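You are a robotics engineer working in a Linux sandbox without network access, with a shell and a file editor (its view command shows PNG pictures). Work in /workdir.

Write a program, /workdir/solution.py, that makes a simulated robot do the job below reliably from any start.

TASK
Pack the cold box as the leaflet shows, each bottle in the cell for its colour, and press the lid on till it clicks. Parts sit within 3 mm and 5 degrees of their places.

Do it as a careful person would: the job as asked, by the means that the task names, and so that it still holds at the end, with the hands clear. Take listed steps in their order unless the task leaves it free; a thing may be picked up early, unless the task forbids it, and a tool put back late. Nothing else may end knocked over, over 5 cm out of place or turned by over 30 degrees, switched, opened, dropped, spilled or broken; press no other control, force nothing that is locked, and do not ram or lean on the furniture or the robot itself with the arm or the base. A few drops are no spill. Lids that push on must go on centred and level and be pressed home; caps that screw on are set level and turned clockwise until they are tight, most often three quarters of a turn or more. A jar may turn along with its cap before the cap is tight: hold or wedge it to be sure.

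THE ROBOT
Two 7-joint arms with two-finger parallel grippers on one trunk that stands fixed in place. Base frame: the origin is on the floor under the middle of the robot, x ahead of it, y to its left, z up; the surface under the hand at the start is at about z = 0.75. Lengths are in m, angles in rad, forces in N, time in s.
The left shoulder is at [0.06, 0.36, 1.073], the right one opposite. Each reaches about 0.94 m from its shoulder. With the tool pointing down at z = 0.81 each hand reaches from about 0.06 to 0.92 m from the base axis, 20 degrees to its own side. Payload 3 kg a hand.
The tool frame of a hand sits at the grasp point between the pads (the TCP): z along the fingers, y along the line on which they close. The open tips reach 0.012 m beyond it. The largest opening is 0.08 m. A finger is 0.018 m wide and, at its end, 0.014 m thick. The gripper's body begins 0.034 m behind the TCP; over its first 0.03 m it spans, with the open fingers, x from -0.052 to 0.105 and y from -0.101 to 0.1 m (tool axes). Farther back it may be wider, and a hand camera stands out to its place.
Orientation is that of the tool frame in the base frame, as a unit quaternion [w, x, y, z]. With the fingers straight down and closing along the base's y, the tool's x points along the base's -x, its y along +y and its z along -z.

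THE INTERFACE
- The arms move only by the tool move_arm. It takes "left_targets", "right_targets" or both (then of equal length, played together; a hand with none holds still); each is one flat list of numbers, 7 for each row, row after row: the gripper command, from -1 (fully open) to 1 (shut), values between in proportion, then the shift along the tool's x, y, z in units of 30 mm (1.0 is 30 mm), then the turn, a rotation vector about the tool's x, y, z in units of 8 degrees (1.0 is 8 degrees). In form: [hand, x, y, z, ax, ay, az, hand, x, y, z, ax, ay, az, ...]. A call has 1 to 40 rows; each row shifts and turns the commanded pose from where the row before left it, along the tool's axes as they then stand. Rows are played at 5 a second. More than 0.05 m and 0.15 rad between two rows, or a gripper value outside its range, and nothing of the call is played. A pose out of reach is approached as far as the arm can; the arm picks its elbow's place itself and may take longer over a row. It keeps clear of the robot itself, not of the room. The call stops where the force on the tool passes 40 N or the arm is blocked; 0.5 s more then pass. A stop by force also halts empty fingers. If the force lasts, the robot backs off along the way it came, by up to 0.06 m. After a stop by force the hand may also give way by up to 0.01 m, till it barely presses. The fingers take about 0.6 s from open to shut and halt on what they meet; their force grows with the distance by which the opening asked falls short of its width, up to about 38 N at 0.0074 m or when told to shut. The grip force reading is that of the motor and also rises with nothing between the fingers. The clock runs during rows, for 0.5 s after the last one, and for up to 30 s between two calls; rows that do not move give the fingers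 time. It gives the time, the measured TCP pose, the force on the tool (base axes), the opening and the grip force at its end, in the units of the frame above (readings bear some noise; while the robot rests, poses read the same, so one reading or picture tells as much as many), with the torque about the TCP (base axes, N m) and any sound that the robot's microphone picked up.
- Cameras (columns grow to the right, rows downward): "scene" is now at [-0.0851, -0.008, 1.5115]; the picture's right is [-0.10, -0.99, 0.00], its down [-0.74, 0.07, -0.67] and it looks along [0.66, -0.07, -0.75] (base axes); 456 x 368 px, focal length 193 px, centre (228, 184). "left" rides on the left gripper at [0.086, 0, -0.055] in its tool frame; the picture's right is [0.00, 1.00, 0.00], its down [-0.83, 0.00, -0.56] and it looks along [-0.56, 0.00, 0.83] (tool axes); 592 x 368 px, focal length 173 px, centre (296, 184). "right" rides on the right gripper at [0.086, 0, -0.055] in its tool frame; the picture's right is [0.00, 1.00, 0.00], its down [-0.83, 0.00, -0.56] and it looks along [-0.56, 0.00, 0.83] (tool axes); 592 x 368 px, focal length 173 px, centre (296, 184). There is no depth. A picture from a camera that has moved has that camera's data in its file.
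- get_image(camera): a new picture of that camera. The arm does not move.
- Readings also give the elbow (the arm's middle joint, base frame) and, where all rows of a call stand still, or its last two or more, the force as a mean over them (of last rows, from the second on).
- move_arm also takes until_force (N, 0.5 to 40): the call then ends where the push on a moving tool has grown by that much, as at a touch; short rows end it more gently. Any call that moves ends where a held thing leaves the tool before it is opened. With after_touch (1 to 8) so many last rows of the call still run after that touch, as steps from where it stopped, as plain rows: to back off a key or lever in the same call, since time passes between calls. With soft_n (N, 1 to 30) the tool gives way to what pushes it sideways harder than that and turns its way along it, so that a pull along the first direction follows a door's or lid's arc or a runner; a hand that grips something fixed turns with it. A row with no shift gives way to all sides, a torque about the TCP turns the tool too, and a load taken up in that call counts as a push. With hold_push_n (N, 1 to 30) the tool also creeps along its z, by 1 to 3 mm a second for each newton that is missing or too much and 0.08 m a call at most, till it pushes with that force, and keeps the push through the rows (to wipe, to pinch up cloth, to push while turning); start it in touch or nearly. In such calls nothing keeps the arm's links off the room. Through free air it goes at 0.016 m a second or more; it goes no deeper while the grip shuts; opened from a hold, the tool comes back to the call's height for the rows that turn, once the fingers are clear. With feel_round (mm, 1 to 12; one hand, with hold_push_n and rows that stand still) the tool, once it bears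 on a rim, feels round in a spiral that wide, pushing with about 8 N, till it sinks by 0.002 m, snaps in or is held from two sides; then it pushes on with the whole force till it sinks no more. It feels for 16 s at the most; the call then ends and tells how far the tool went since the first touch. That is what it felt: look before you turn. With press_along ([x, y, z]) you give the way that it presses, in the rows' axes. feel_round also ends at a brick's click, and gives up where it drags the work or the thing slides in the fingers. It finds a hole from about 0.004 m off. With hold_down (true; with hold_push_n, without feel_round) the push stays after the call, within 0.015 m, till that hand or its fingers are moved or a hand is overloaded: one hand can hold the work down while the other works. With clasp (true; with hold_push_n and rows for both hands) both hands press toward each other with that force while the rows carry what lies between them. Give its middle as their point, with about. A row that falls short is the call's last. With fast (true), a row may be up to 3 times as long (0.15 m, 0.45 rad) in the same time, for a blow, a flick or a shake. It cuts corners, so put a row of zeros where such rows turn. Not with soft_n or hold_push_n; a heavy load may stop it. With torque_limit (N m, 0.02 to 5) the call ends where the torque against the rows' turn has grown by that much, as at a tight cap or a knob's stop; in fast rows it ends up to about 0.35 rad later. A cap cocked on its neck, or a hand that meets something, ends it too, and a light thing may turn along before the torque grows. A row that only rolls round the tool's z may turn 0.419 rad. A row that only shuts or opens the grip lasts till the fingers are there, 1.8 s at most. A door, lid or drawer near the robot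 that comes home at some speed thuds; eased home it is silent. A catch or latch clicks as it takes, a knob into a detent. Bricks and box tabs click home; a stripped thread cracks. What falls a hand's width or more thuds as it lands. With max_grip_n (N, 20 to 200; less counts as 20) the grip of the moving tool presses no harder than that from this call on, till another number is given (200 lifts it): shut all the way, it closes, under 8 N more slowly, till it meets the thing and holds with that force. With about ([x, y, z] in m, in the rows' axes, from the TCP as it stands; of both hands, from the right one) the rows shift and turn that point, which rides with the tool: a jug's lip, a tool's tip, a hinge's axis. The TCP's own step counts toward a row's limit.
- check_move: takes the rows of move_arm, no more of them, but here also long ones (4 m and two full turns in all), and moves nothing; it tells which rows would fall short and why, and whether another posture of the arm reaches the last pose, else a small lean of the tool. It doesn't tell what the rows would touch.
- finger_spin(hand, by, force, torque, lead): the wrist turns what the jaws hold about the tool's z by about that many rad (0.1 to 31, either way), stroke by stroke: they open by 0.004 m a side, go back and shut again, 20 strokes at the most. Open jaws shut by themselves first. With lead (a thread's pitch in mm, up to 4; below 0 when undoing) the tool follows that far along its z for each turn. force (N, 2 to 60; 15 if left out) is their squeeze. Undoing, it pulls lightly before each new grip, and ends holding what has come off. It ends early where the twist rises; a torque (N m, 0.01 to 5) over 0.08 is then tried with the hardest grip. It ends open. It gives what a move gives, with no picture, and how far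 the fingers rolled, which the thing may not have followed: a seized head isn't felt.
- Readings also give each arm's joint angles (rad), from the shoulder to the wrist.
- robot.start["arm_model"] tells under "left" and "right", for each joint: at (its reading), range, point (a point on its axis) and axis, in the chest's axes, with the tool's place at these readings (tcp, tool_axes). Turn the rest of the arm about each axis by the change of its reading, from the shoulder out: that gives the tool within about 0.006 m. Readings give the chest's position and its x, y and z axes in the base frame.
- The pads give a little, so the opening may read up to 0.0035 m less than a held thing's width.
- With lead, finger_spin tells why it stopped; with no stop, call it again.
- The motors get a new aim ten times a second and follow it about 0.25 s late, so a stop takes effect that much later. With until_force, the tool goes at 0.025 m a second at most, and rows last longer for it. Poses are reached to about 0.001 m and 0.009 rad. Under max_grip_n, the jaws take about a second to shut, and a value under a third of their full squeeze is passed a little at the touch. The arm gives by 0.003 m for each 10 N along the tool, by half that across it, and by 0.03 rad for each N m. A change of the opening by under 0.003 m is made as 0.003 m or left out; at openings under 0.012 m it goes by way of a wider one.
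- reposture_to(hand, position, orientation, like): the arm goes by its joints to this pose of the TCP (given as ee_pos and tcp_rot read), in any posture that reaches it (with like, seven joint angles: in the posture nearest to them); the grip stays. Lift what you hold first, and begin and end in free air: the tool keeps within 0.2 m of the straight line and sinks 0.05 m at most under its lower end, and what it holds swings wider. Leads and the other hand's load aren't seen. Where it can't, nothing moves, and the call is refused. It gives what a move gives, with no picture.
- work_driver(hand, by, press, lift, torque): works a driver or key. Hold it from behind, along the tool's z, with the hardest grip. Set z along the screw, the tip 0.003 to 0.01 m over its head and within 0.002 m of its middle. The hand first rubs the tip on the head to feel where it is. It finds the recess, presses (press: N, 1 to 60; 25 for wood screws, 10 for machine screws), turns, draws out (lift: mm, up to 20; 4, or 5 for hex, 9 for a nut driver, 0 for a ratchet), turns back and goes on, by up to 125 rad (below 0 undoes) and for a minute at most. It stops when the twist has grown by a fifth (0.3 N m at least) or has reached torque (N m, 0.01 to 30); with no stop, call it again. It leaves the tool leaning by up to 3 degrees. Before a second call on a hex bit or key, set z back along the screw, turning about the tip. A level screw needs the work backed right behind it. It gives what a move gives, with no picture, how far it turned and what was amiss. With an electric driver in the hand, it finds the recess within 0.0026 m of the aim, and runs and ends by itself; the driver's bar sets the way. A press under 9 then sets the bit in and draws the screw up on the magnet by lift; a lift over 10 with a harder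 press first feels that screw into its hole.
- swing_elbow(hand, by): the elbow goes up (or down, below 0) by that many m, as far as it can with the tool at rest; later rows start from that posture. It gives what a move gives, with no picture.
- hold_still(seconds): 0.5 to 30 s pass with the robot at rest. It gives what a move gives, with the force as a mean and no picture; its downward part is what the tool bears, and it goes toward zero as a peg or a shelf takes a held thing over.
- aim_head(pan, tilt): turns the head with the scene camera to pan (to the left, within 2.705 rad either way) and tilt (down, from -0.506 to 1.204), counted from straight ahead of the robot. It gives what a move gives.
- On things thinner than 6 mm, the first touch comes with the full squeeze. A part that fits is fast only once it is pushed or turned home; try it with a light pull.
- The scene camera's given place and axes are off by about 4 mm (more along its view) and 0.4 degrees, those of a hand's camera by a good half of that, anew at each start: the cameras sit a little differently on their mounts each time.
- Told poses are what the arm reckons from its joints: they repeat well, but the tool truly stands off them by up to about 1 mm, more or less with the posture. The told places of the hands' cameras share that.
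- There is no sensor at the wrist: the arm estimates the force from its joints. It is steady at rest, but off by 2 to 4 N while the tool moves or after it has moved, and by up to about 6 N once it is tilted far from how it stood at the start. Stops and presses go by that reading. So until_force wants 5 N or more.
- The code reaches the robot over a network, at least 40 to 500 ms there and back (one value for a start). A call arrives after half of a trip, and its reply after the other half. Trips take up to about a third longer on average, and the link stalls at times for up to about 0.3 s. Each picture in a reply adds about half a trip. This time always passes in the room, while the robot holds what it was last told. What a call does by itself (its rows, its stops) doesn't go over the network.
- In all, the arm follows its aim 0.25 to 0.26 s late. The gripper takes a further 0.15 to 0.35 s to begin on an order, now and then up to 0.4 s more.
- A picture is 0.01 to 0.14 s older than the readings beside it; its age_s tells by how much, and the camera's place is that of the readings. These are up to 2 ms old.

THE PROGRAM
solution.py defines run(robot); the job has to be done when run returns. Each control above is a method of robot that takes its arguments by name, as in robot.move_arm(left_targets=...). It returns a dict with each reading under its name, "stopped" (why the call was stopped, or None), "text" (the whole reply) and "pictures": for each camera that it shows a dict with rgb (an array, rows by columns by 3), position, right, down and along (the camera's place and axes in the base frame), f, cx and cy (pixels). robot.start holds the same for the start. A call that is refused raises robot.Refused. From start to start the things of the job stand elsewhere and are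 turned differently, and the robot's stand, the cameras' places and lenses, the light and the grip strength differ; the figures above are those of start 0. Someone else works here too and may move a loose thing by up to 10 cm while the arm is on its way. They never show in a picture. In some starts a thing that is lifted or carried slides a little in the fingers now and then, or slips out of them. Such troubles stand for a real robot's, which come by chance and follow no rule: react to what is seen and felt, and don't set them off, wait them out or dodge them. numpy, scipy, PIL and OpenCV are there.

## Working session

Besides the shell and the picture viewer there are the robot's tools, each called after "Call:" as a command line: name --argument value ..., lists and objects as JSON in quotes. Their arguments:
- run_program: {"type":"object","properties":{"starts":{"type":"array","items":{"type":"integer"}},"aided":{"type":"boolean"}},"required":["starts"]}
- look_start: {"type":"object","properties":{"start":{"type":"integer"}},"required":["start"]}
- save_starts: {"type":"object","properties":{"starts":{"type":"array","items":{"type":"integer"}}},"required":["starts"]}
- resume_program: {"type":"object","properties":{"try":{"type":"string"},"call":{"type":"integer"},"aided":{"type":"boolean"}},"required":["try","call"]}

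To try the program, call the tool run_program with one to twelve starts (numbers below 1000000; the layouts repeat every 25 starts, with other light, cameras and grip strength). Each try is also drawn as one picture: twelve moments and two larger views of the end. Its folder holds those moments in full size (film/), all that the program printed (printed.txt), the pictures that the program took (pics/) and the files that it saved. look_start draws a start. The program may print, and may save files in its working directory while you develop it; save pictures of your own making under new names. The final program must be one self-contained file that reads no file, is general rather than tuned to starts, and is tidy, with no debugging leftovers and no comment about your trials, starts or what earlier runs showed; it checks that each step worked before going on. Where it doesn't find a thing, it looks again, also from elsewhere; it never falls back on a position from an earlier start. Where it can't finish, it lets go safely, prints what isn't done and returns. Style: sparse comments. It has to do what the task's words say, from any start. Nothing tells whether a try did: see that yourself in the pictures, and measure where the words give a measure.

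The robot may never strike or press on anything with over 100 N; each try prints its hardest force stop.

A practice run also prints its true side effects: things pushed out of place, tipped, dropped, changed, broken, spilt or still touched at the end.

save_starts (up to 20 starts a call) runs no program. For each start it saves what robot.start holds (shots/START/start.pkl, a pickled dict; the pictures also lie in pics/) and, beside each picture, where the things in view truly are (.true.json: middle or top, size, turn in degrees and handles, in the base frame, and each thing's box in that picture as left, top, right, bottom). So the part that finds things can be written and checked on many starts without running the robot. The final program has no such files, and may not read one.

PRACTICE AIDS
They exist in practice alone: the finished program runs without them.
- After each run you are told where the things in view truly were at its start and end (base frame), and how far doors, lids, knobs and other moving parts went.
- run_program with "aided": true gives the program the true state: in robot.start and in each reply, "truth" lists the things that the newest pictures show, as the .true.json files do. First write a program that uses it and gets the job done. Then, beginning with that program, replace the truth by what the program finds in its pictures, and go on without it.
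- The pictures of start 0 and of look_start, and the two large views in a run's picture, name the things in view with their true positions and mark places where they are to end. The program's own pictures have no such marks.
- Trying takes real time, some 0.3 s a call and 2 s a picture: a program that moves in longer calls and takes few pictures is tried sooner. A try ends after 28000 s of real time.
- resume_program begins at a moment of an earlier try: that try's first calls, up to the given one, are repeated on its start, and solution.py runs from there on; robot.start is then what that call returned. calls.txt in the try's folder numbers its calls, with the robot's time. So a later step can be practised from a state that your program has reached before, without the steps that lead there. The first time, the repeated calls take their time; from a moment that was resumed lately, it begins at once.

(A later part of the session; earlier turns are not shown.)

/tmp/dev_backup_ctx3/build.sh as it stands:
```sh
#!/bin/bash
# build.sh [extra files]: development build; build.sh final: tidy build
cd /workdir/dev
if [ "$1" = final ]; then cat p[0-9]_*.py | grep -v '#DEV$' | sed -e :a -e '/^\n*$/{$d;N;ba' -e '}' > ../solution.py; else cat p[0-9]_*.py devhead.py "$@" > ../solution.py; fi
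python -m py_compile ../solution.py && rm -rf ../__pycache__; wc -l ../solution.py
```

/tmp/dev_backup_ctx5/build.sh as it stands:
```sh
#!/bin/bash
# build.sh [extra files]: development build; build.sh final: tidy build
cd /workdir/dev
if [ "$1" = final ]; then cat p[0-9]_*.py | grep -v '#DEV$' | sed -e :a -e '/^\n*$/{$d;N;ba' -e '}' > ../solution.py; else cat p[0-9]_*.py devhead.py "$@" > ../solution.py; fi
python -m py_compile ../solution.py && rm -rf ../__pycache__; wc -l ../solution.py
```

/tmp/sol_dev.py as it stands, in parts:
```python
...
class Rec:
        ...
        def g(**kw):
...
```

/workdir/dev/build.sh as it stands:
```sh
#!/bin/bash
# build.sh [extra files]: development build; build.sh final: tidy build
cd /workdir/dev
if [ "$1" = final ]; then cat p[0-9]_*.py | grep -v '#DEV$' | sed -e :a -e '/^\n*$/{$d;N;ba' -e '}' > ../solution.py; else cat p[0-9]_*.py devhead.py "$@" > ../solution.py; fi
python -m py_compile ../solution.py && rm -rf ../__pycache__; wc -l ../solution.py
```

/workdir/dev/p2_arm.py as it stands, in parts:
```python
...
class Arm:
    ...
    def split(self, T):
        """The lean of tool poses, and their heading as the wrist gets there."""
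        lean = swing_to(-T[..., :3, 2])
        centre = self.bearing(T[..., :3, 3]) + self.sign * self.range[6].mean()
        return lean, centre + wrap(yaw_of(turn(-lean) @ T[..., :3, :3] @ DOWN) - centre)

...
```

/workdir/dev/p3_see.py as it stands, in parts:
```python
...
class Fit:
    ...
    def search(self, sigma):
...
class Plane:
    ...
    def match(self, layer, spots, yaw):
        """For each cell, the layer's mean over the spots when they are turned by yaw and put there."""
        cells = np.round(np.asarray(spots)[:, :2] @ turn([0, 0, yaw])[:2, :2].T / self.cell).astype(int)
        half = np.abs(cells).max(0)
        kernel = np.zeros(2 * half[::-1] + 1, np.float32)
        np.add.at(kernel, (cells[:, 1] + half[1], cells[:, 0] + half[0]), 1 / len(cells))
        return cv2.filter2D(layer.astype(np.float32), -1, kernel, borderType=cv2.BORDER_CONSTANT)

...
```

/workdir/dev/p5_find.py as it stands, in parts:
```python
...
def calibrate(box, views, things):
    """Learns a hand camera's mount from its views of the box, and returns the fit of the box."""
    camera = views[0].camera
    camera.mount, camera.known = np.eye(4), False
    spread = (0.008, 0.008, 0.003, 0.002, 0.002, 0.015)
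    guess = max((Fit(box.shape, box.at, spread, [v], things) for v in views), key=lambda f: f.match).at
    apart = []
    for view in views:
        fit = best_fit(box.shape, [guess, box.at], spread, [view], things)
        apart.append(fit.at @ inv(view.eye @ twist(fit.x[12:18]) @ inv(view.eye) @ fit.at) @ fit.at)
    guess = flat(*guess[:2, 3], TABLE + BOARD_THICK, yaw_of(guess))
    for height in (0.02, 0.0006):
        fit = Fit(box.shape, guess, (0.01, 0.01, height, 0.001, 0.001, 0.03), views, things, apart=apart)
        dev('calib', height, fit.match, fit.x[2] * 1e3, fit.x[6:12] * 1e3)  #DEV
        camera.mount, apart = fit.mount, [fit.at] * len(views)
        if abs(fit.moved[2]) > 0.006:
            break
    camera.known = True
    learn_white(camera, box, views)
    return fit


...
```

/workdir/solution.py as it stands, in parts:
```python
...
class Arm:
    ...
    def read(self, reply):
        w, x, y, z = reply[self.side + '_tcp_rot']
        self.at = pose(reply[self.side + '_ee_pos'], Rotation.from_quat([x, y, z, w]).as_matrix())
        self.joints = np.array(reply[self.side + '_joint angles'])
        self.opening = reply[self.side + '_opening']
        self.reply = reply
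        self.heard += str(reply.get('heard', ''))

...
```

```bash
cd /workdir/dev; sed -i 's/if abs(fit.moved\[2\]) > 0.006:/if abs(fit.moved[2]) > 0.013:/' p5_find.py; grep -n "0.013" p5_find.py; cat > t87.py <<'E'
import glob,re,numpy as np,collections
D=collections.defaultdict(list)
for f in sorted(sum([glob.glob('/workdir/runs/%s_*/log.txt'%r) for r in('048','051','054','056','061','070')],[])):
    run=f.split('/')[-2]
    for l in open(f):
        m=re.match(r'\s*\S+ #\d+ v\d+ (.*)',l)
        if not m: continue
        t=m[1]; nums=[float(x) for x in re.findall(r'-?\d+\.?\d*(?:e-?\d+)?',t)]
        w=t.split()
        k=lambda: ' '.join(x for x in w[1:3] if x.isalpha() and x not in('pink','green','yellow'))
        if w[0]=='board': D['board score'].append((nums[0],run))
        elif w[0]=='calib' and nums[0]<0.01: D['calib'].append((nums[1],run))
        elif w[0]=='read': D['read'].append((min(nums[2:5]),run))
        elif w[0]=='lid': D['lid'].append((nums[0],run))
        elif w[0]=='bottle': D['bottle margin'].append((round(nums[1]-max(.4,.98-1.2*nums[0]),2),run))
        elif w[0]=='refit':
            a=re.search(r'\[(.*?)\]',t)[1].split(); D['refit '+k()].append((float(a[-1]),run))
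            if 'bottle' in t and len(nums)>=11: D['refit colour'].append((nums[-1],run))
        elif w[0]=='gauge': D['gauge'].append((nums[0],run))
        elif w[0]=='check': D['check '+k()].append((nums[0],run))
        elif w[0]=='centre': D['centre'].append((nums[0],run))
for k,v in D.items():
    v.sort(); print(k,len(v),'median',v[len(v)//2][0],' '.join('%g@%s'%(a,r[:3]+'/'+r[9:]) for a,r in v[:7]))
E
python t87.py
```

```text
36:        if abs(fit.moved[2]) > 0.013:
calib 116 median 0.955 0.796@054/119 0.807@054/119 0.823@048/105 0.839@054/118 0.872@051/21 0.878@054/118 0.879@070/163
read 128 median 8.8 4.1@051/21 5.9@054/122 6.3@051/21 6.5@048/105 6.5@051/24 6.8@048/105 6.8@070/163
bottle margin 632 median 0.44 -0.5@056/132 -0.44@056/132 -0.38@056/132 -0.33@054/119 -0.31@056/132 -0.29@056/132 -0.27@056/132
lid 73 median 0.953 0.855@070/169 0.86@048/108 0.865@070/169 0.872@048/100 0.874@070/165 0.875@061/140 0.877@048/105
refit long divider 68 median 89.8 71.7@061/141 76.5@048/108 79.6@061/135 83@061/140 83.2@054/119 83.7@051/16 84@051/20
gauge 1792 median 0.859 0.45@054/120 0.461@061/135 0.494@054/120 0.512@054/120 0.522@048/110 0.522@056/132 0.578@051/18
check long divider 67 median 0.94 0.73@048/109 0.741@048/109 0.852@070/172 0.875@054/124 0.876@070/164 0.878@061/136 0.891@061/138
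refit short divider 137 median 90.2 44.4@070/172 46.5@070/172 46.6@070/172 47.1@070/172 47.1@070/172 47.3@070/172 48.6@070/172
check short divider 126 median 0.952 0.82@054/118 0.842@054/124 0.848@056/127 0.85@061/138 0.854@061/136 0.855@051/16 0.864@056/131
refit ice pack 136 median 96.4 86.8@061/145 91.4@051/20 92.7@061/138 93.8@048/114 93.8@054/120 93.9@061/135 94.3@054/120
check ice pack 126 median 0.943 0.909@048/104 0.913@048/101 0.924@056/133 0.93@061/146 0.933@054/116 0.934@070/174 0.935@054/117
refit logger 63 median 84.6 76.6@056/130 78.2@056/131 78.9@061/139 79.3@048/100 79.4@061/142 80@061/140 80.1@054/117
check logger 63 median 0.786 0.692@054/118 0.704@056/125 0.705@070/174 0.71@070/163 0.716@054/119 0.72@056/134 0.725@051/15
refit bottle 454 median 83.7 65.1@054/124 67.8@054/117 68.6@054/119 69.2@061/136 69.6@056/125 70@048/104 70.3@056/131
refit colour 454 median 1.0 0.712@056/127 0.857@048/114 0.861@051/24 0.89@061/139 0.894@056/133 0.902@048/105 0.914@056/125
check bottle 369 median 0.786 0.579@054/116 0.598@061/141 0.599@051/20 0.599@061/137 0.6@048/100 0.611@061/137 0.627@051/24
refit lid 90 median 92.9 23.2@056/131 73.9@054/120 81.5@048/105 81.6@048/105 84.1@048/101 84.6@061/141 85.2@070/163
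check lid 59 median 0.912 0.778@054/118 0.799@061/141 0.836@051/18 0.836@051/19 0.845@061/137 0.85@051/20 0.856@070/171
centre 90 median 0.806 0.632@070/171 0.648@070/171 0.648@070/174 0.664@070/171 0.671@070/165 0.672@070/164 0.672@070/171
```

```bash
cd /workdir/dev; grep -h " board " /workdir/runs/0[5-7]*/log.txt | awk '{print $5}' | sort -n | head -5 | tr '\n' ' '; ./build.sh final; python - <<'E'
import ast,re,collections
s=open('/workdir/solution.py').read(); t=ast.parse(s)
names=collections.Counter(re.findall(r'[A-Za-z_][A-Za-z_0-9]*',s))
print('once:',[n for n in {x.name for x in ast.walk(t) if isinstance(x,(ast.FunctionDef,ast.ClassDef))}|{x.id for x in ast.walk(t) if isinstance(x,ast.Name) and isinstance(x.ctx,ast.Store)}|{x.attr for x in ast.walk(t) if isinstance(x,ast.Attribute) and isinstance(x.ctx,ast.Store)} if names[n]==1])
for f in ast.walk(t):
    if isinstance(f,ast.FunctionDef):
        st={x.id for x in ast.walk(f) if isinstance(x,ast.Name) and isinstance(x.ctx,ast.Store)}|{a.arg for a in f.args.args}
        ld={x.id for x in ast.walk(f) if isinstance(x,ast.Name) and isinstance(x.ctx,ast.Load)}
        u=st-ld-{'_','self'}
        if u: print(f.name,u)
E
cat p1_geo.py
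```

```text
1.58 1.64 1.64 1.75 1.77 2342 ../solution.py
once: []
edges {'eye'}
"""Packs the cold box as its leaflet shows and presses the lid on.

Every part is a small 3-D model that is fitted to the pictures. The box frame has its origin under
the middle of the box, x toward the logger's end and y away from the parts' holders.
"""
import itertools
import re

import cv2
import numpy as np
from scipy.ndimage import gaussian_filter
from scipy.spatial.transform import Rotation

UP = np.array([0.0, 0.0, 1.0])
DOWN = np.diag([-1.0, 1.0, -1.0])


class Trouble(Exception):
    """A step didn't work."""


# ---------------------------------------------------------------- geometry

def turn(vector):
    return Rotation.from_rotvec(vector).as_matrix()


def turn_of(matrix):
    return Rotation.from_matrix(matrix).as_rotvec()


def pose(position=(0, 0, 0), axes=None):
    T = np.eye(4)
    T[:3, 3] = position
    if axes is not None:
        T[:3, :3] = axes
    return T


def flat(x, y, z=0.0, yaw=0.0):
    c, s = np.cos(yaw), np.sin(yaw)
    return np.array([[c, -s, 0, x], [s, c, 0, y], [0, 0, 1, z], [0, 0, 0, 1.0]])


def twist(six):
    return pose(six[:3], turn(six[3:]))


def untwist(T):
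    return np.r_[T[:3, 3], turn_of(T[:3, :3])]


def inv(T):
    return pose(-T[:3, 3] @ T[:3, :3], T[:3, :3].T)


def carry(T, points):
    return np.asarray(points, float) @ T[:3, :3].T + T[:3, 3]


def shifted(T, by):
    return pose(T[:3, 3] + by, T[:3, :3])


def raised(T, by):
    return shifted(T, by * UP)


def unit(v):
    return v / (np.linalg.norm(v, axis=-1, keepdims=True) + 1e-12)


def wrap(angle):
    return (angle + np.pi) % (2 * np.pi) - np.pi


def yaw_of(T):
    return np.arctan2(T[..., 1, 0], T[..., 0, 0])


def tilt_of(T):
    return np.arccos(np.clip(T[2, 2], -1, 1))


def swing_to(axis):
    """The shortest turn that takes the upward direction to this axis, as a rotation vector."""
    normal = np.cross(UP, axis)
    return unit(normal) * np.arctan2(np.linalg.norm(normal, axis=-1, keepdims=True), axis[..., 2:])


def tool_axes(heading, pitch=0.0):
    """Fingers down, the camera looking toward heading; pitch swings the fingertips that way."""
    return turn([0, 0, heading]) @ turn([0, -pitch, 0]) @ DOWN


# ---------------------------------------------------------------- shapes

SIDES = 12


def block(x0, x1, y0, y1, z0, z1):
    """A convex solid is a set of planes, (normal, -offset) in each row."""
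    (x0, x1), (y0, y1) = sorted((x0, x1)), sorted((y0, y1))
    planes = [(1, 0, 0, -x1), (-1, 0, 0, x0), (0, 1, 0, -y1), (0, -1, 0, y0), (0, 0, 1, -z1), (0, 0, -1, z0)]
    return np.array(planes + planes[:1] * (SIDES - 4), float)


def cone(r0, z0, r1, z1):
    a = np.arange(SIDES) * 2 * np.pi / SIDES
    slope = (r1 - r0) / (z1 - z0)
    side = np.c_[np.cos(a), np.sin(a), np.full(SIDES, -slope), np.full(SIDES, slope * z0 - r0)]
    return np.vstack([side / np.hypot(1, slope), [(0, 0, 1, -z1), (0, 0, -1, z0)]])


def outline(hx, hy, z):
    c = [(-hx, -hy, z), (hx, -hy, z), (hx, hy, z), (-hx, hy, z)]
    return [(c[i], c[(i + 1) % 4]) for i in range(4)]


def posts(hx, hy, z0, z1):
    return [((x, y, z0), (x, y, z1)) for x in (-hx, hx) for y in (-hy, hy)]


def ring(x, y, z, r, start=0.0, end=2 * np.pi, n=24):
    a = np.linspace(start, end, n + 1)
    p = np.c_[x + 1.004 * r * np.cos(a), y + 1.004 * r * np.sin(a), np.full(n + 1, z)]
    return list(zip(p[:-1], p[1:]))


def skin(x0, x1, y0, y1, z0, z1, step):
    """Points all over the faces of a block."""
    axes = [np.linspace(a, b, int(np.ceil(abs(b - a) / step)) + 1) for a, b in ((x0, x1), (y0, y1), (z0, z1))]
    grid = np.stack(np.meshgrid(*axes, indexing='ij'), -1)
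    inner = np.zeros(grid.shape[:3], bool)
    inner[1:-1, 1:-1, 1:-1] = True
    return grid[~inner]


class Shape:
    """Edges to be found in pictures, solids that hide and obstruct, and points on the surface."""

    greys = 1.0  # how much an edge in brightness counts beside one in colour
    fewest = 1  # the least number of points that are sought on a line
    stoutness = 0.0005  # how much stouter or slimmer than it is it may look

    def __init__(self, lines, solids, hull, shrink=0.0004):
        self.lines = np.array(lines, float).reshape(-1, 2, 3)
        self.solids = np.array(solids)
        self.hull = np.array(hull, float)
        self.shrink = shrink
        self.height = self.hull[:, 2].max()
        self.middle = (self.hull.min(0) + self.hull.max(0)) / 2
        self.radius = np.linalg.norm(self.hull - self.middle, axis=1).max()

    def edges(self, eye):
        return self.lines

    def outward(self, points):
        """The way in which each edge point moves when the thing looks stouter than it is."""
        return np.sign(points) * (0, 1, 0)


class Round(Shape):
    """A body of revolution, given as (radius, height) pairs from the foot up."""

    def __init__(self, profile, creases):
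        self.sections = [(*a, *b) for a, b in zip(profile, profile[1:]) if b[1] > a[1]]
        self.creases = creases
        a = np.arange(12) * np.pi / 6
        hull = [(r * np.cos(t), r * np.sin(t), z) for r0, z0, r1, z1 in self.sections for t in a
                for r, z in np.linspace((r0, z0), (r1, z1), int((z1 - z0) / 0.015) + 2)]
        super().__init__([], [cone(*s) for s in self.sections], hull, shrink=0.0012)

    def edges(self, eye):
        away, toward = np.hypot(*eye[:2]) + 1e-9, np.arctan2(eye[1], eye[0])
        lines = []
        for r0, z0, r1, z1 in self.sections:
            k = (r0 + (r1 - r0) * (eye[2] - z0) / (z1 - z0)) / away
            if abs(k) < 1 and z1 - z0 > 0.005:
                for a in (toward + np.arccos(k), toward - np.arccos(k)):
                    lines.append([(r * np.cos(a), r * np.sin(a), z) for r, z in ((r0, z0), (r1, z1))])
        for r, z in self.creases:
            if z == 0 and eye[2] > 1.5 * (away - r):  # from above, the bevel round the foot is out of sight
                r, z = self.sections[0][2:]
            lines += ring(0, 0, z, r, n=24 if r > 0.01 else 12)
        return np.array(lines, float)

    def outward(self, points):
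        return unit(points * (1, 1, 0))


FLOOR, RIB, SHOULDER, RIM = 0.016, 0.060, 0.074, 0.084
TABLE, BOARD_THICK = 0.75, 0.009
HOLE = (0.086, -0.0268)
SLOT_X = 0.0247
CELL_X, CELL_Y = 0.0506, 0.0258
POCKET_X = 0.107
LID_BODY, LID_TOP = 0.050, 0.071


def box_shape():
    lines = outline(0.134, 0.0665, SHOULDER) + outline(0.126, 0.0585, RIM) + outline(0.118, 0.0505, RIM)
    lines += posts(0.134, 0.0665, 0.015, SHOULDER) + ring(*HOLE, RIB, 0.0066, n=12)
    solids = [block(-0.134, 0.134, -0.0665, 0.0665, 0, FLOOR)]
    for s in (1, -1):
        lines.append(((s * 0.0962, -0.0505, RIB), (s * 0.0962, 0.0505, RIB)))
        for t in (0.002, -0.002):
            lines += [((s * 0.076, t, RIB), (s * 0.076, np.sign(t) * 0.0505, RIB)),
                      ((s * 0.076, t, RIB), (s * 0.0837, t, RIB)), ((s * 0.076, t, RIB), (s * 0.076, t, FLOOR))]
        solids += [block(s * 0.118, s * 0.134, -0.0665, 0.0665, 0, SHOULDER),
                   block(s * 0.118, s * 0.126, -0.0585, 0.0585, 0, RIM),
                   block(-0.134, 0.134, s * 0.0505, s * 0.0665, 0, SHOULDER),
                   block(-0.126, 0.126, s * 0.0505, s * 0.0585, 0, RIM),
                   block(s * 0.076, s * 0.0962, -0.0505, 0.0505, 0, RIB)]
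    return Shape(lines, solids, skin(-0.134, 0.134, -0.0665, 0.0665, 0, RIM, 0.02))


def card_shape(half, slots, notches):
    """A divider, with slots in its top edge or notches in its foot."""
    t, h = 0.0015, 0.056
    ends = [-half] + [x + d for x in slots for d in (-0.0048, 0.0048)] + [half]
    lines = posts(half, t, 0.003, h) + [((x, -t, z), (x, t, z)) for x in (-half, half) for z in (0, h)]
    for y in (-t, t):
        lines += [((a, y, h), (b, y, h)) for a, b in zip(ends[::2], ends[1::2])]
        lines += [((x + d, y, 0.030), (x + d, y, 0.052)) for x in slots for d in (-0.0018, 0.0018)]
        lines += [((x + d, y, 0.005), (x + d, y, 0.026)) for x in notches for d in (-0.0018, 0.0018)]
        lines += [((s * 0.006, y, 0), (s * half, y, 0)) for s in (-1, 1)]
    return Shape(lines, [block(-half, half, -t, t, 0, h)], skin(-half, half, -t, t, 0, h, 0.015), 0.0002)


class Rounded(Shape):
    """A shape with a bar on it whose edges are rounded, so that only its silhouette is sharp."""

    def __init__(self, half, foot, rounding, lines=(), solids=(), hull=()):
        x, y, z = half
        span = (-x, x, -y, y, foot, foot + 2 * z)
        super().__init__(lines, [block(*span), *solids], [*skin(*span, 0.02), *hull],
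                         np.array([[0.65 * rounding]] + [[0.0004]] * len(solids)))
        self.core, self.centre, self.rounding = np.array(half) - rounding, (0, 0, foot + z), rounding

    def edges(self, eye):
        lines, eye = list(self.lines), eye - self.centre
        for along in range(3):
            i, j = (along + 1) % 3, (along + 2) % 3
            for signs in itertools.product((1, -1), repeat=2):
                corner = self.core[[i, j]] * signs
                d = eye[[i, j]] - corner
                spread = np.arccos(min(1, self.rounding / np.linalg.norm(d)))
                for a in np.arctan2(d[1], d[0]) + np.array([spread, -spread]):
                    normal = np.array([np.cos(a), np.sin(a)])
                    if (normal * signs >= 0).all():
                        line = np.zeros((2, 3))
                        line[:, [i, j]] = corner + self.rounding * normal
                        line[:, along] = -self.core[along], self.core[along]
                        lines.append(line + self.centre)
        return np.array(lines).reshape(-1, 2, 3)


def lid_shape():
    x, y = 0.1342, 0.0666
    span = (-x, x, -y, y, 0, LID_BODY)
    lines = outline(x, y, 0) + outline(x, y, LID_BODY) + posts(x, y, 0, LID_BODY)
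    return Rounded((0.045, 0.013, 0.013), LID_BODY - 0.0042, 0.003, lines, [block(*span)], skin(*span, 0.025))


SLANT = pose((0, 0, 0.138), turn([np.radians(55), 0, 0]))


def leaflet_shape():
    x, y = 0.21, 0.162
    sheet, foot = block(-x, x, -y, y, -0.02, 0) @ inv(SLANT), block(-x, x, 0.0, 0.1, 0, 0.12)
    return Shape(carry(SLANT, outline(x, y, 0)), [sheet, foot], carry(SLANT, skin(-x, x, -y, y, -0.02, 0, 0.1)))


# Holders on the packing board: the part that stands in it, and its place in the box frame.
HOLDERS = [('long divider', -0.030, -0.124, 0), ('short divider', -0.095, -0.180, 0),
           ('short divider', 0.035, -0.180, 0), ('ice pack', 0.235, -0.147, np.pi / 2),
           ('ice pack', 0.315, -0.147, np.pi / 2), ('logger', 0.145, -0.137, 0)]
HOLDER_SIZE = {'long divider': (0.062, 0.012, 0.015), 'short divider': (0.040, 0.012, 0.015),
               'ice pack': (0.032, 0.018, 0.016), 'logger': (0.015, 0.015, 0.025)}
BOARD_SPAN = (-0.39, 0.39, -0.21, 0.086)


def board_shape():
    solids = [block(*BOARD_SPAN, -0.02, 0), block(-0.9, 0.7, -0.235, 0.6, -0.1, -BOARD_THICK),
              block(-0.145, 0.145, -0.035, 0.035, -0.01, 0.012), block(-0.05, 0.05, -0.078, 0.078, -0.01, 0.012)]
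    for name, x, y, yaw in HOLDERS:
        hx, hy, h = HOLDER_SIZE[name]
        solids.append(block(-hx, hx, -hy, hy, -0.01, h) @ inv(flat(x, y, 0, yaw)))
    return Shape([], solids, skin(-0.9, 0.7, -0.25, 0.6, -0.1, 0.025, 1.0))


def zone(*span):
    """A space to keep out of: that of the goods behind the board, or of a parked arm about its shoulder."""
    return Shape([], [block(*span)], skin(*span, 1.0))


SHAPES = {
    'box': box_shape(), 'board': board_shape(), 'leaflet': leaflet_shape(),
    'backdrop': zone(-0.45, 0.13, 0.147, 0.5, -0.01, 0.75), 'arm': zone(-0.2, 0.5, -0.15, 0.15, -0.4, 0.5),
    'lid': lid_shape(), 'long divider': card_shape(0.0827, (-SLOT_X, SLOT_X), ()),
    'short divider': card_shape(0.0493, (), (0,)), 'ice pack': Rounded((0.049, 0.010, 0.043), 0, 0.005),
    'logger': Round([(0.0056, 0), (0.0056, 0.061), (0.0073, 0.064), (0.0073, 0.088)], [(0.0073, 0.0876)]),
    'bottle': Round([(0.0185, 0), (0.0216, 0.0046), (0.0215, 0.0604), (0.0149, 0.073), (0.0148, 0.092)],
                    [(0.0185, 0), (0.0215, 0.0605), (0.0149, 0.073), (0.0148, 0.0918)]),
}
SHAPES['ice pack'].greys, SHAPES['ice pack'].fewest = 0.1, 12
SHAPES['bottle'].greys = SHAPES['logger'].greys = 0.3
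SHAPES['box'].stoutness = SHAPES['long divider'].stoutness = SHAPES['short divider'].stoutness = 0
TINTS = {'long divider': 'brown', 'short divider': 'brown', 'ice pack': 'blue', 'logger': 'orange'}


class Thing:
    def __init__(self, kind, at, colour=None):
        self.kind, self.at, self.colour = kind, at, TINTS.get(kind, colour)
        self.shape = SHAPES[kind]
        self.name = f'{colour} {kind}' if kind == 'bottle' else kind
        self.packed = self.restood = False

    def solids(self):
        return self.shape.solids @ inv(self.at)

    def middle(self):
        return carry(self.at, self.shape.middle)


def solid(things):
    return [t for t in things if t.kind != 'backdrop']


def gaps(points, things, radii=0.0):
    """How far each point stays from the things, up to 0.05; below zero where it enters them."""
    least = np.full(len(points), 0.05) + radii
    for thing in things:
        near = np.linalg.norm(points - thing.middle(), axis=1) < thing.shape.radius + least
        if near.any():
            planes = thing.solids()
            least[near] = np.minimum(least[near], (planes[..., :3] @ points[near].T + planes[..., 3:]).max(1).min(0))
    return least - radii


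def gap(points, things, radii=0.0):
    return gaps(points, things, radii).min()


def hidden(eye, points, solids, grown):
    """Which points a solid, grown by so much, hides from the eye."""
    start = solids[..., :3] @ eye + solids[..., 3] - grown
    rate = solids[..., :3] @ (points - eye).T
    rate[np.abs(rate) < 1e-12] = 1e-12
    t = -start[..., None] / rate
    enter, leave = np.where(rate < 0, t, 0).max(1), np.where(rate > 0, t, 1).min(1)
    return (np.maximum(enter, 0) < np.minimum(leave, 1)).any(0)
```

```bash
cd /workdir/dev; cat p2_arm.py
```

```text
# ---------------------------------------------------------------- arms

EYE = pose((0.086, 0, -0.055), np.array([[0, 1, 0], [-0.8268, 0, -0.5624], [-0.5624, 0, 0.8268]]).T)
WIDE = 0.08
PARKED = 0.6
OUT_OF_REACH = 'out of reach'
ROW_UNITS = np.repeat([0.03, np.radians(8)], 3)
SCATTER = np.diag(np.repeat([0.001, 0.005], 3) ** 2)
PALM = np.vstack([skin(-0.021, 0.021, -0.101, 0.101, -0.050, -0.0345, 0.011),
                  skin(-0.032, 0.032, -0.104, 0.104, -0.125, -0.058, 0.023),
                  skin(-0.052, -0.03, -0.017, 0.017, -0.085, -0.041, 0.012),
                  skin(0.068, 0.105, -0.018, 0.018, -0.075, -0.036, 0.013),
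                  skin(0.03, 0.07, -0.008, 0.008, -0.095, -0.062, 0.02)])
FINGER = np.array([(x, y, z) for z, w, y0, y1 in ((0.012, 0.009, 0.002, 0.014), (0.003, 0.009, 0, 0.015),
                                                  (-0.007, 0.0095, 0.002, 0.016), (-0.017, 0.0105, 0.008, 0.022),
                                                  (-0.027, 0.0105, 0.012, 0.027))
                   for x in (-w, 0, w) for y in (y0, (y0 + y1) / 2, y1)])


def hand_points(opening):
    finger = FINGER + (0, opening / 2, 0)
    return np.vstack([PALM, finger, finger * (1, -1, 1)])


class Arm:
    def __init__(self, robot, side):
        self.robot, self.side = robot, side
        self.sign = 1 if side == 'left' else -1
        start = robot.start
        model = start['arm_model'][side]
        chest = pose(start['chest position'], np.array(start['chest axes'], float).T)
        self.zero, self.range = np.array(model['at']), np.array(model['range'])
        self.points = carry(chest, model['point'])
        self.axes = unit(np.array(model['axis']) @ chest[:3, :3].T)
        self.tool = chest @ pose(model['tcp'], np.array(model['tool_axes']).T)
        self.shoulder = self.points[0]
        self.keep_out = Thing('arm', flat(*self.shoulder * (1, -1, 1), -PARKED * self.sign))
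        self.shunned = []
        self.camera = Camera(side)
        self.heard = ''
        self.read(start)
        self.aim, self.doubt = self.at, SCATTER
        self.width = WIDE
        self.load = self.grips = self.origin = self.hold = self.first_hold = None
        self.parked = False

    def read(self, reply):
        w, x, y, z = reply[self.side + '_tcp_rot']
        self.at = pose(reply[self.side + '_ee_pos'], Rotation.from_quat([x, y, z, w]).as_matrix())
        self.joints = np.array(reply[self.side + '_joint angles'])
        self.force = np.array(reply[self.side + '_ft_force'])  #DEV
        self.opening = reply[self.side + '_opening']
        self.reply = reply
        self.heard += str(reply.get('heard', ''))

    def chain(self, q):
        """Tool axes and place, joint points and joint axes for rows of joint angles."""
        R, p = np.tile(np.eye(3), (len(q), 1, 1)), np.zeros((len(q), 3))
        points, axes = [], []
        for i in range(7):
            points.append(R @ self.points[i] + p)
            axes.append(R @ self.axes[i])
            R = R @ turn((q[:, i:i + 1] - self.zero[i]) * self.axes[i])
            p = points[-1] - R @ self.points[i]
        return R @ self.tool[:3, :3], R @ self.tool[:3, 3] + p, np.stack(points, 1), np.stack(axes, 1)

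    def bearing(self, position):
        d = np.asarray(position) - self.shoulder
        return np.arctan2(d[..., 1], d[..., 0])

    def split(self, T):
        """The lean of tool poses, and their heading as the wrist gets there."""
        lean = swing_to(-T[..., :3, 2])
        centre = self.bearing(T[..., :3, 3]) + self.sign * self.range[6].mean()
        return lean, centre + wrap(yaw_of(turn(-lean) @ T[..., :3, :3] @ DOWN) - centre)

    def solve(self, poses):
        """Joint angles for tool poses with the elbow up, and how awkward each is (inf: out of reach)."""
        poses = np.array(poses)
        bearing = self.bearing(poses[:, :3, 3])
        q = np.tile([0, 0.5, 0, 1.7, 0, 0.95, 0.0], (len(poses), 1))
        q[:, 0] = -self.sign * bearing
        q[:, 6] = self.sign * (self.split(poses)[1] - bearing)
        free = [0, 1, 3, 4, 5, 6]
        for _ in range(16):
            R, p, points, axes = self.chain(q)
            miss = np.c_[poses[:, :3, 3] - p, 0.3 * turn_of(poses[:, :3, :3] @ R.transpose(0, 2, 1))]
            J = np.concatenate([np.cross(axes, p[:, None] - points), 0.3 * axes], 2)[:, free]
            step = np.linalg.solve(J @ J.transpose(0, 2, 1) + 1e-4 * np.eye(6), J @ miss[..., None])[..., 0]
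            q[:, free] += step / np.maximum(1, np.abs(step).max(1, keepdims=True) / 0.4)
            q[:, 3] = np.maximum(q[:, 3], 0.6)
        room = np.minimum(q - self.range[:, 0], self.range[:, 1] - q).min(1)
        cost = (4 * np.maximum(0, 1.1 - q[:, 3]) ** 2 + 6 * np.maximum(0, 0.5 - q[:, 5]) ** 2
                + 3 * np.maximum(0, 0.5 - room) ** 2 + 0.15 * q[:, 4] ** 2 + 0.03 * q[:, 6] ** 2
                + 4 * np.maximum(0, q[:, 3] - 2.4) * np.abs(q[:, 4]))
        for T in self.shunned:
            cost += 3 * (np.abs(poses - T)[:, :3] * (1, 1, 1, 5) < 0.35).all((1, 2))
        cost[(np.linalg.norm(miss, axis=1) > 0.0005) | (room < 0.04) | (q[:, 5] < 0.15)] = np.inf
        return q, cost

    def effort(self, poses):
        """How awkward each pose of an array is; fingers that point upward are ruled out."""
        costs = np.full(poses.shape[:-2], np.inf)
        downward = poses[..., 2, 2] < 0.05
        if downward.any():
            costs[downward] = self.solve(poses[downward])[1]
        return costs

    def links(self, q):
        """Balls that cover the forearm and the wrist, for rows of joint angles: middles and radii."""
        _, tip, points, axes = self.chain(q)
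        elbow, wrist, flange = points[:, 3], points[:, 5], points[:, 6]
        balls = [(elbow + t * (wrist - elbow), 0.065) for t in (0, 0.25, 0.5, 0.75)]
        balls += [(wrist + t * axes[:, 5], 0.055) for t in (-0.06, 0, 0.06)]
        balls += [(flange + t * unit(flange - tip), 0.05) for t in (0.035, 0.08, 0.13)]
        return np.vstack([b[0] for b in balls]), np.repeat([b[1] for b in balls], len(q))

    def is_contorted(self):
        """Whether the joints have strayed far from the posture that solve() reckons with."""
        q = self.solve([self.at])[0][0]
        planned, real = self.chain(np.array([q, self.joints]))[2][:, 3]
        twisted = np.abs(q - self.joints)[[2, 4]].max() > 1.3
        return np.linalg.norm(planned - real) > 0.15 or twisted or self.is_flipped()

    def is_flipped(self):
        """Whether the wrist is bent backward, where it soon comes to its end."""
        return self.joints[5] < 0.05

    def home(self, way=PARKED, out=0.38):
        way *= self.sign
        return pose(self.shoulder + (out * np.cos(way), out * np.sin(way), 0), tool_axes(way))

    def straighten(self):
        """Brings strayed joints back to the usual posture, in hops up and home. Tells whether it got there."""
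        home = self.home()
        if self.at[2, 3] < home[2, 3] - 0.1:
            self.move(raised(self.aim, 0.04), until_force=12)
        first, usual, start = self.joints, self.solve([home])[0][0], self.at[:3, 3]
        for share in np.linspace(0, 1, int(np.abs(usual - first).max() / 0.4) + 3)[1:]:
            q = first + share * (usual - first)
            arch = 0.08 * np.sin(np.pi * share) * UP
            place = start + (home[:3, 3] - start) * (share, share, min(1, 4 * share)) + arch
            for _ in range(20):
                q = np.clip(q, *(self.range + (0.08, -0.08)).T)
                (R,), (p,), (points,), (axes,) = self.chain(q[None])
                J = np.cross(axes, p - points)
                q = q + J @ np.linalg.solve(J.T @ J + 0.01 * np.eye(3), place - p)
            x, y, z, w = Rotation.from_matrix(R).as_quat().tolist()
            try:
                self.read(self.robot.reposture_to(hand=self.side, position=p.tolist(), orientation=[w, x, y, z],
                                                  like=q.tolist()))
                dev('hop', q * 10, self.joints * 10, self.at[:3, 3] * 1e3, np.degrees(np.arccos(np.clip(-R[2, 2], -1, 1))), self.reply['stopped'])  #DEV
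            except self.robot.Refused:
                continue
            if self.reply['stopped']:
                break
        self.aim, self.doubt = self.at, SCATTER
        dev('STRAIGHTENED', self.side, self.joints * 10)  #DEV
        return not self.short_of(home, 0.03)

    def between(self, A, B, step=0.04, angle=0.13):
        """Poses from A (left out) to B, turning the way round that the wrist allows."""
        (lean0, heading0), (lean1, heading1) = self.split(A), self.split(B)
        swept = np.linalg.norm(lean1 - lean0) + abs(heading1 - heading0)
        n = int(max(1, np.ceil(np.linalg.norm(B[:3, 3] - A[:3, 3]) / step), np.ceil(swept / angle)))
        return [pose(A[:3, 3] + t * (B[:3, 3] - A[:3, 3]),
                     turn(lean0 + t * (lean1 - lean0)) @ tool_axes(heading0 + t * (heading1 - heading0)))
                for t in np.arange(1, n + 1) / n]

    def play(self, poses, **options):
        """Leads the tool through the poses. Returns why it was stopped, or None."""
        grip = float(np.clip(1 - 2 * self.width / WIDE, -1, 1))
        for first in range(0, len(poses), 40):
            way = [self.aim, *poses[first:first + 40]]
            steps = [untwist(inv(A) @ B) / ROW_UNITS for A, B in zip(way, way[1:])]
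            rows = [float(v) for step in steps for v in (grip, *step)]
            self.read(self.robot.move_arm(**{self.side + '_targets': rows}, **options))
            stopped = self.reply['stopped'] or (OUT_OF_REACH if 'out of reach' in self.reply['text'] else None)
            self.track(way, stopped or '', free=not options)
            if stopped or self.short_of(way[-1], 0.02):
                return stopped or OUT_OF_REACH
        return None

    def track(self, way, stopped, free):
        """Keeps account of the commanded pose, about which the measured one scatters.

        An error in its axes shows as a drift over a long way, so a Kalman filter follows both.
        """
        row = re.search(r"row (\d+).*on the row's line", stopped)
        drift = np.eye(6)
        drift[:3, 3:] = np.cross(way[-1][:3, 3] - way[0][:3, 3], np.eye(3))
        self.doubt = drift @ self.doubt @ drift.T + 0.01 * SCATTER
        if row:
            A, B = way[int(row[1]) - 1:][:2]
            line = B[:3, 3] - A[:3, 3]
            share = np.clip(line @ (self.at[:3, 3] - A[:3, 3]) / (line @ line + 1e-12), 0, 1)
            self.aim = A @ twist(share * untwist(inv(A) @ B))
            self.doubt[:3, :3] += SCATTER[:3, :3]
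        elif stopped or self.short_of(way[-1], 0.015):
            self.aim, self.doubt = self.at, SCATTER
        elif not free or np.allclose(way[0], way[-1]):
            self.aim = way[-1]
        else:
            dev_off(self, way[-1], untwist(inv(way[-1]) @ self.at), way[0])  #DEV
            miss = np.r_[self.at[:3, 3] - way[-1][:3, 3], turn_of(self.at[:3, :3] @ way[-1][:3, :3].T)]
            gain = self.doubt @ np.linalg.inv(self.doubt + SCATTER)
            error, self.doubt = gain @ miss, self.doubt - gain @ self.doubt
            self.aim = pose(way[-1][:3, 3] + error[:3], turn(error[3:]) @ way[-1][:3, :3])

    def move(self, *goals, step=0.04, **options):
        poses = [self.aim]
        for goal in goals:
            poses += poses[1:][-1:] + self.between(poses[-1], goal, step)
        return self.play(poses[1:], **options)

    def feel(self, poses, firmer=0):
        """Plays the poses till the tool touches something. The force reads less surely when the tool is tilted."""
        return self.play(poses, until_force=float(11 - 5 * self.aim[2, 2] ** 2 + firmer))

    def press(self, way, force, shifts):
        """Keeps up a push in one direction while the tool goes through the shifts."""
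        self.play([self.aim] * 4 + [shifted(self.aim, shift) for shift in shifts], hold_push_n=force,
                  press_along=(way @ self.aim[:3, :3]).tolist())
        self.aim = self.at

    def short_of(self, T, slack=0.006):
        off = untwist(inv(T) @ self.at)
        return np.linalg.norm(off[:3]) > slack or np.linalg.norm(off[3:]) > 6 * slack

    def jaws(self, width):
        self.width = width
        self.play([self.aim] * 3)

    def rest(self):
        self.read(self.robot.hold_still(seconds=0.5))
```

```bash
cd /workdir/dev; ./build.sh final; mkdir -p /workdir/keep/v074; cp p[0-9]_*.py ../solution.py /workdir/keep/v074/
```

```text
2342 ../solution.py
```

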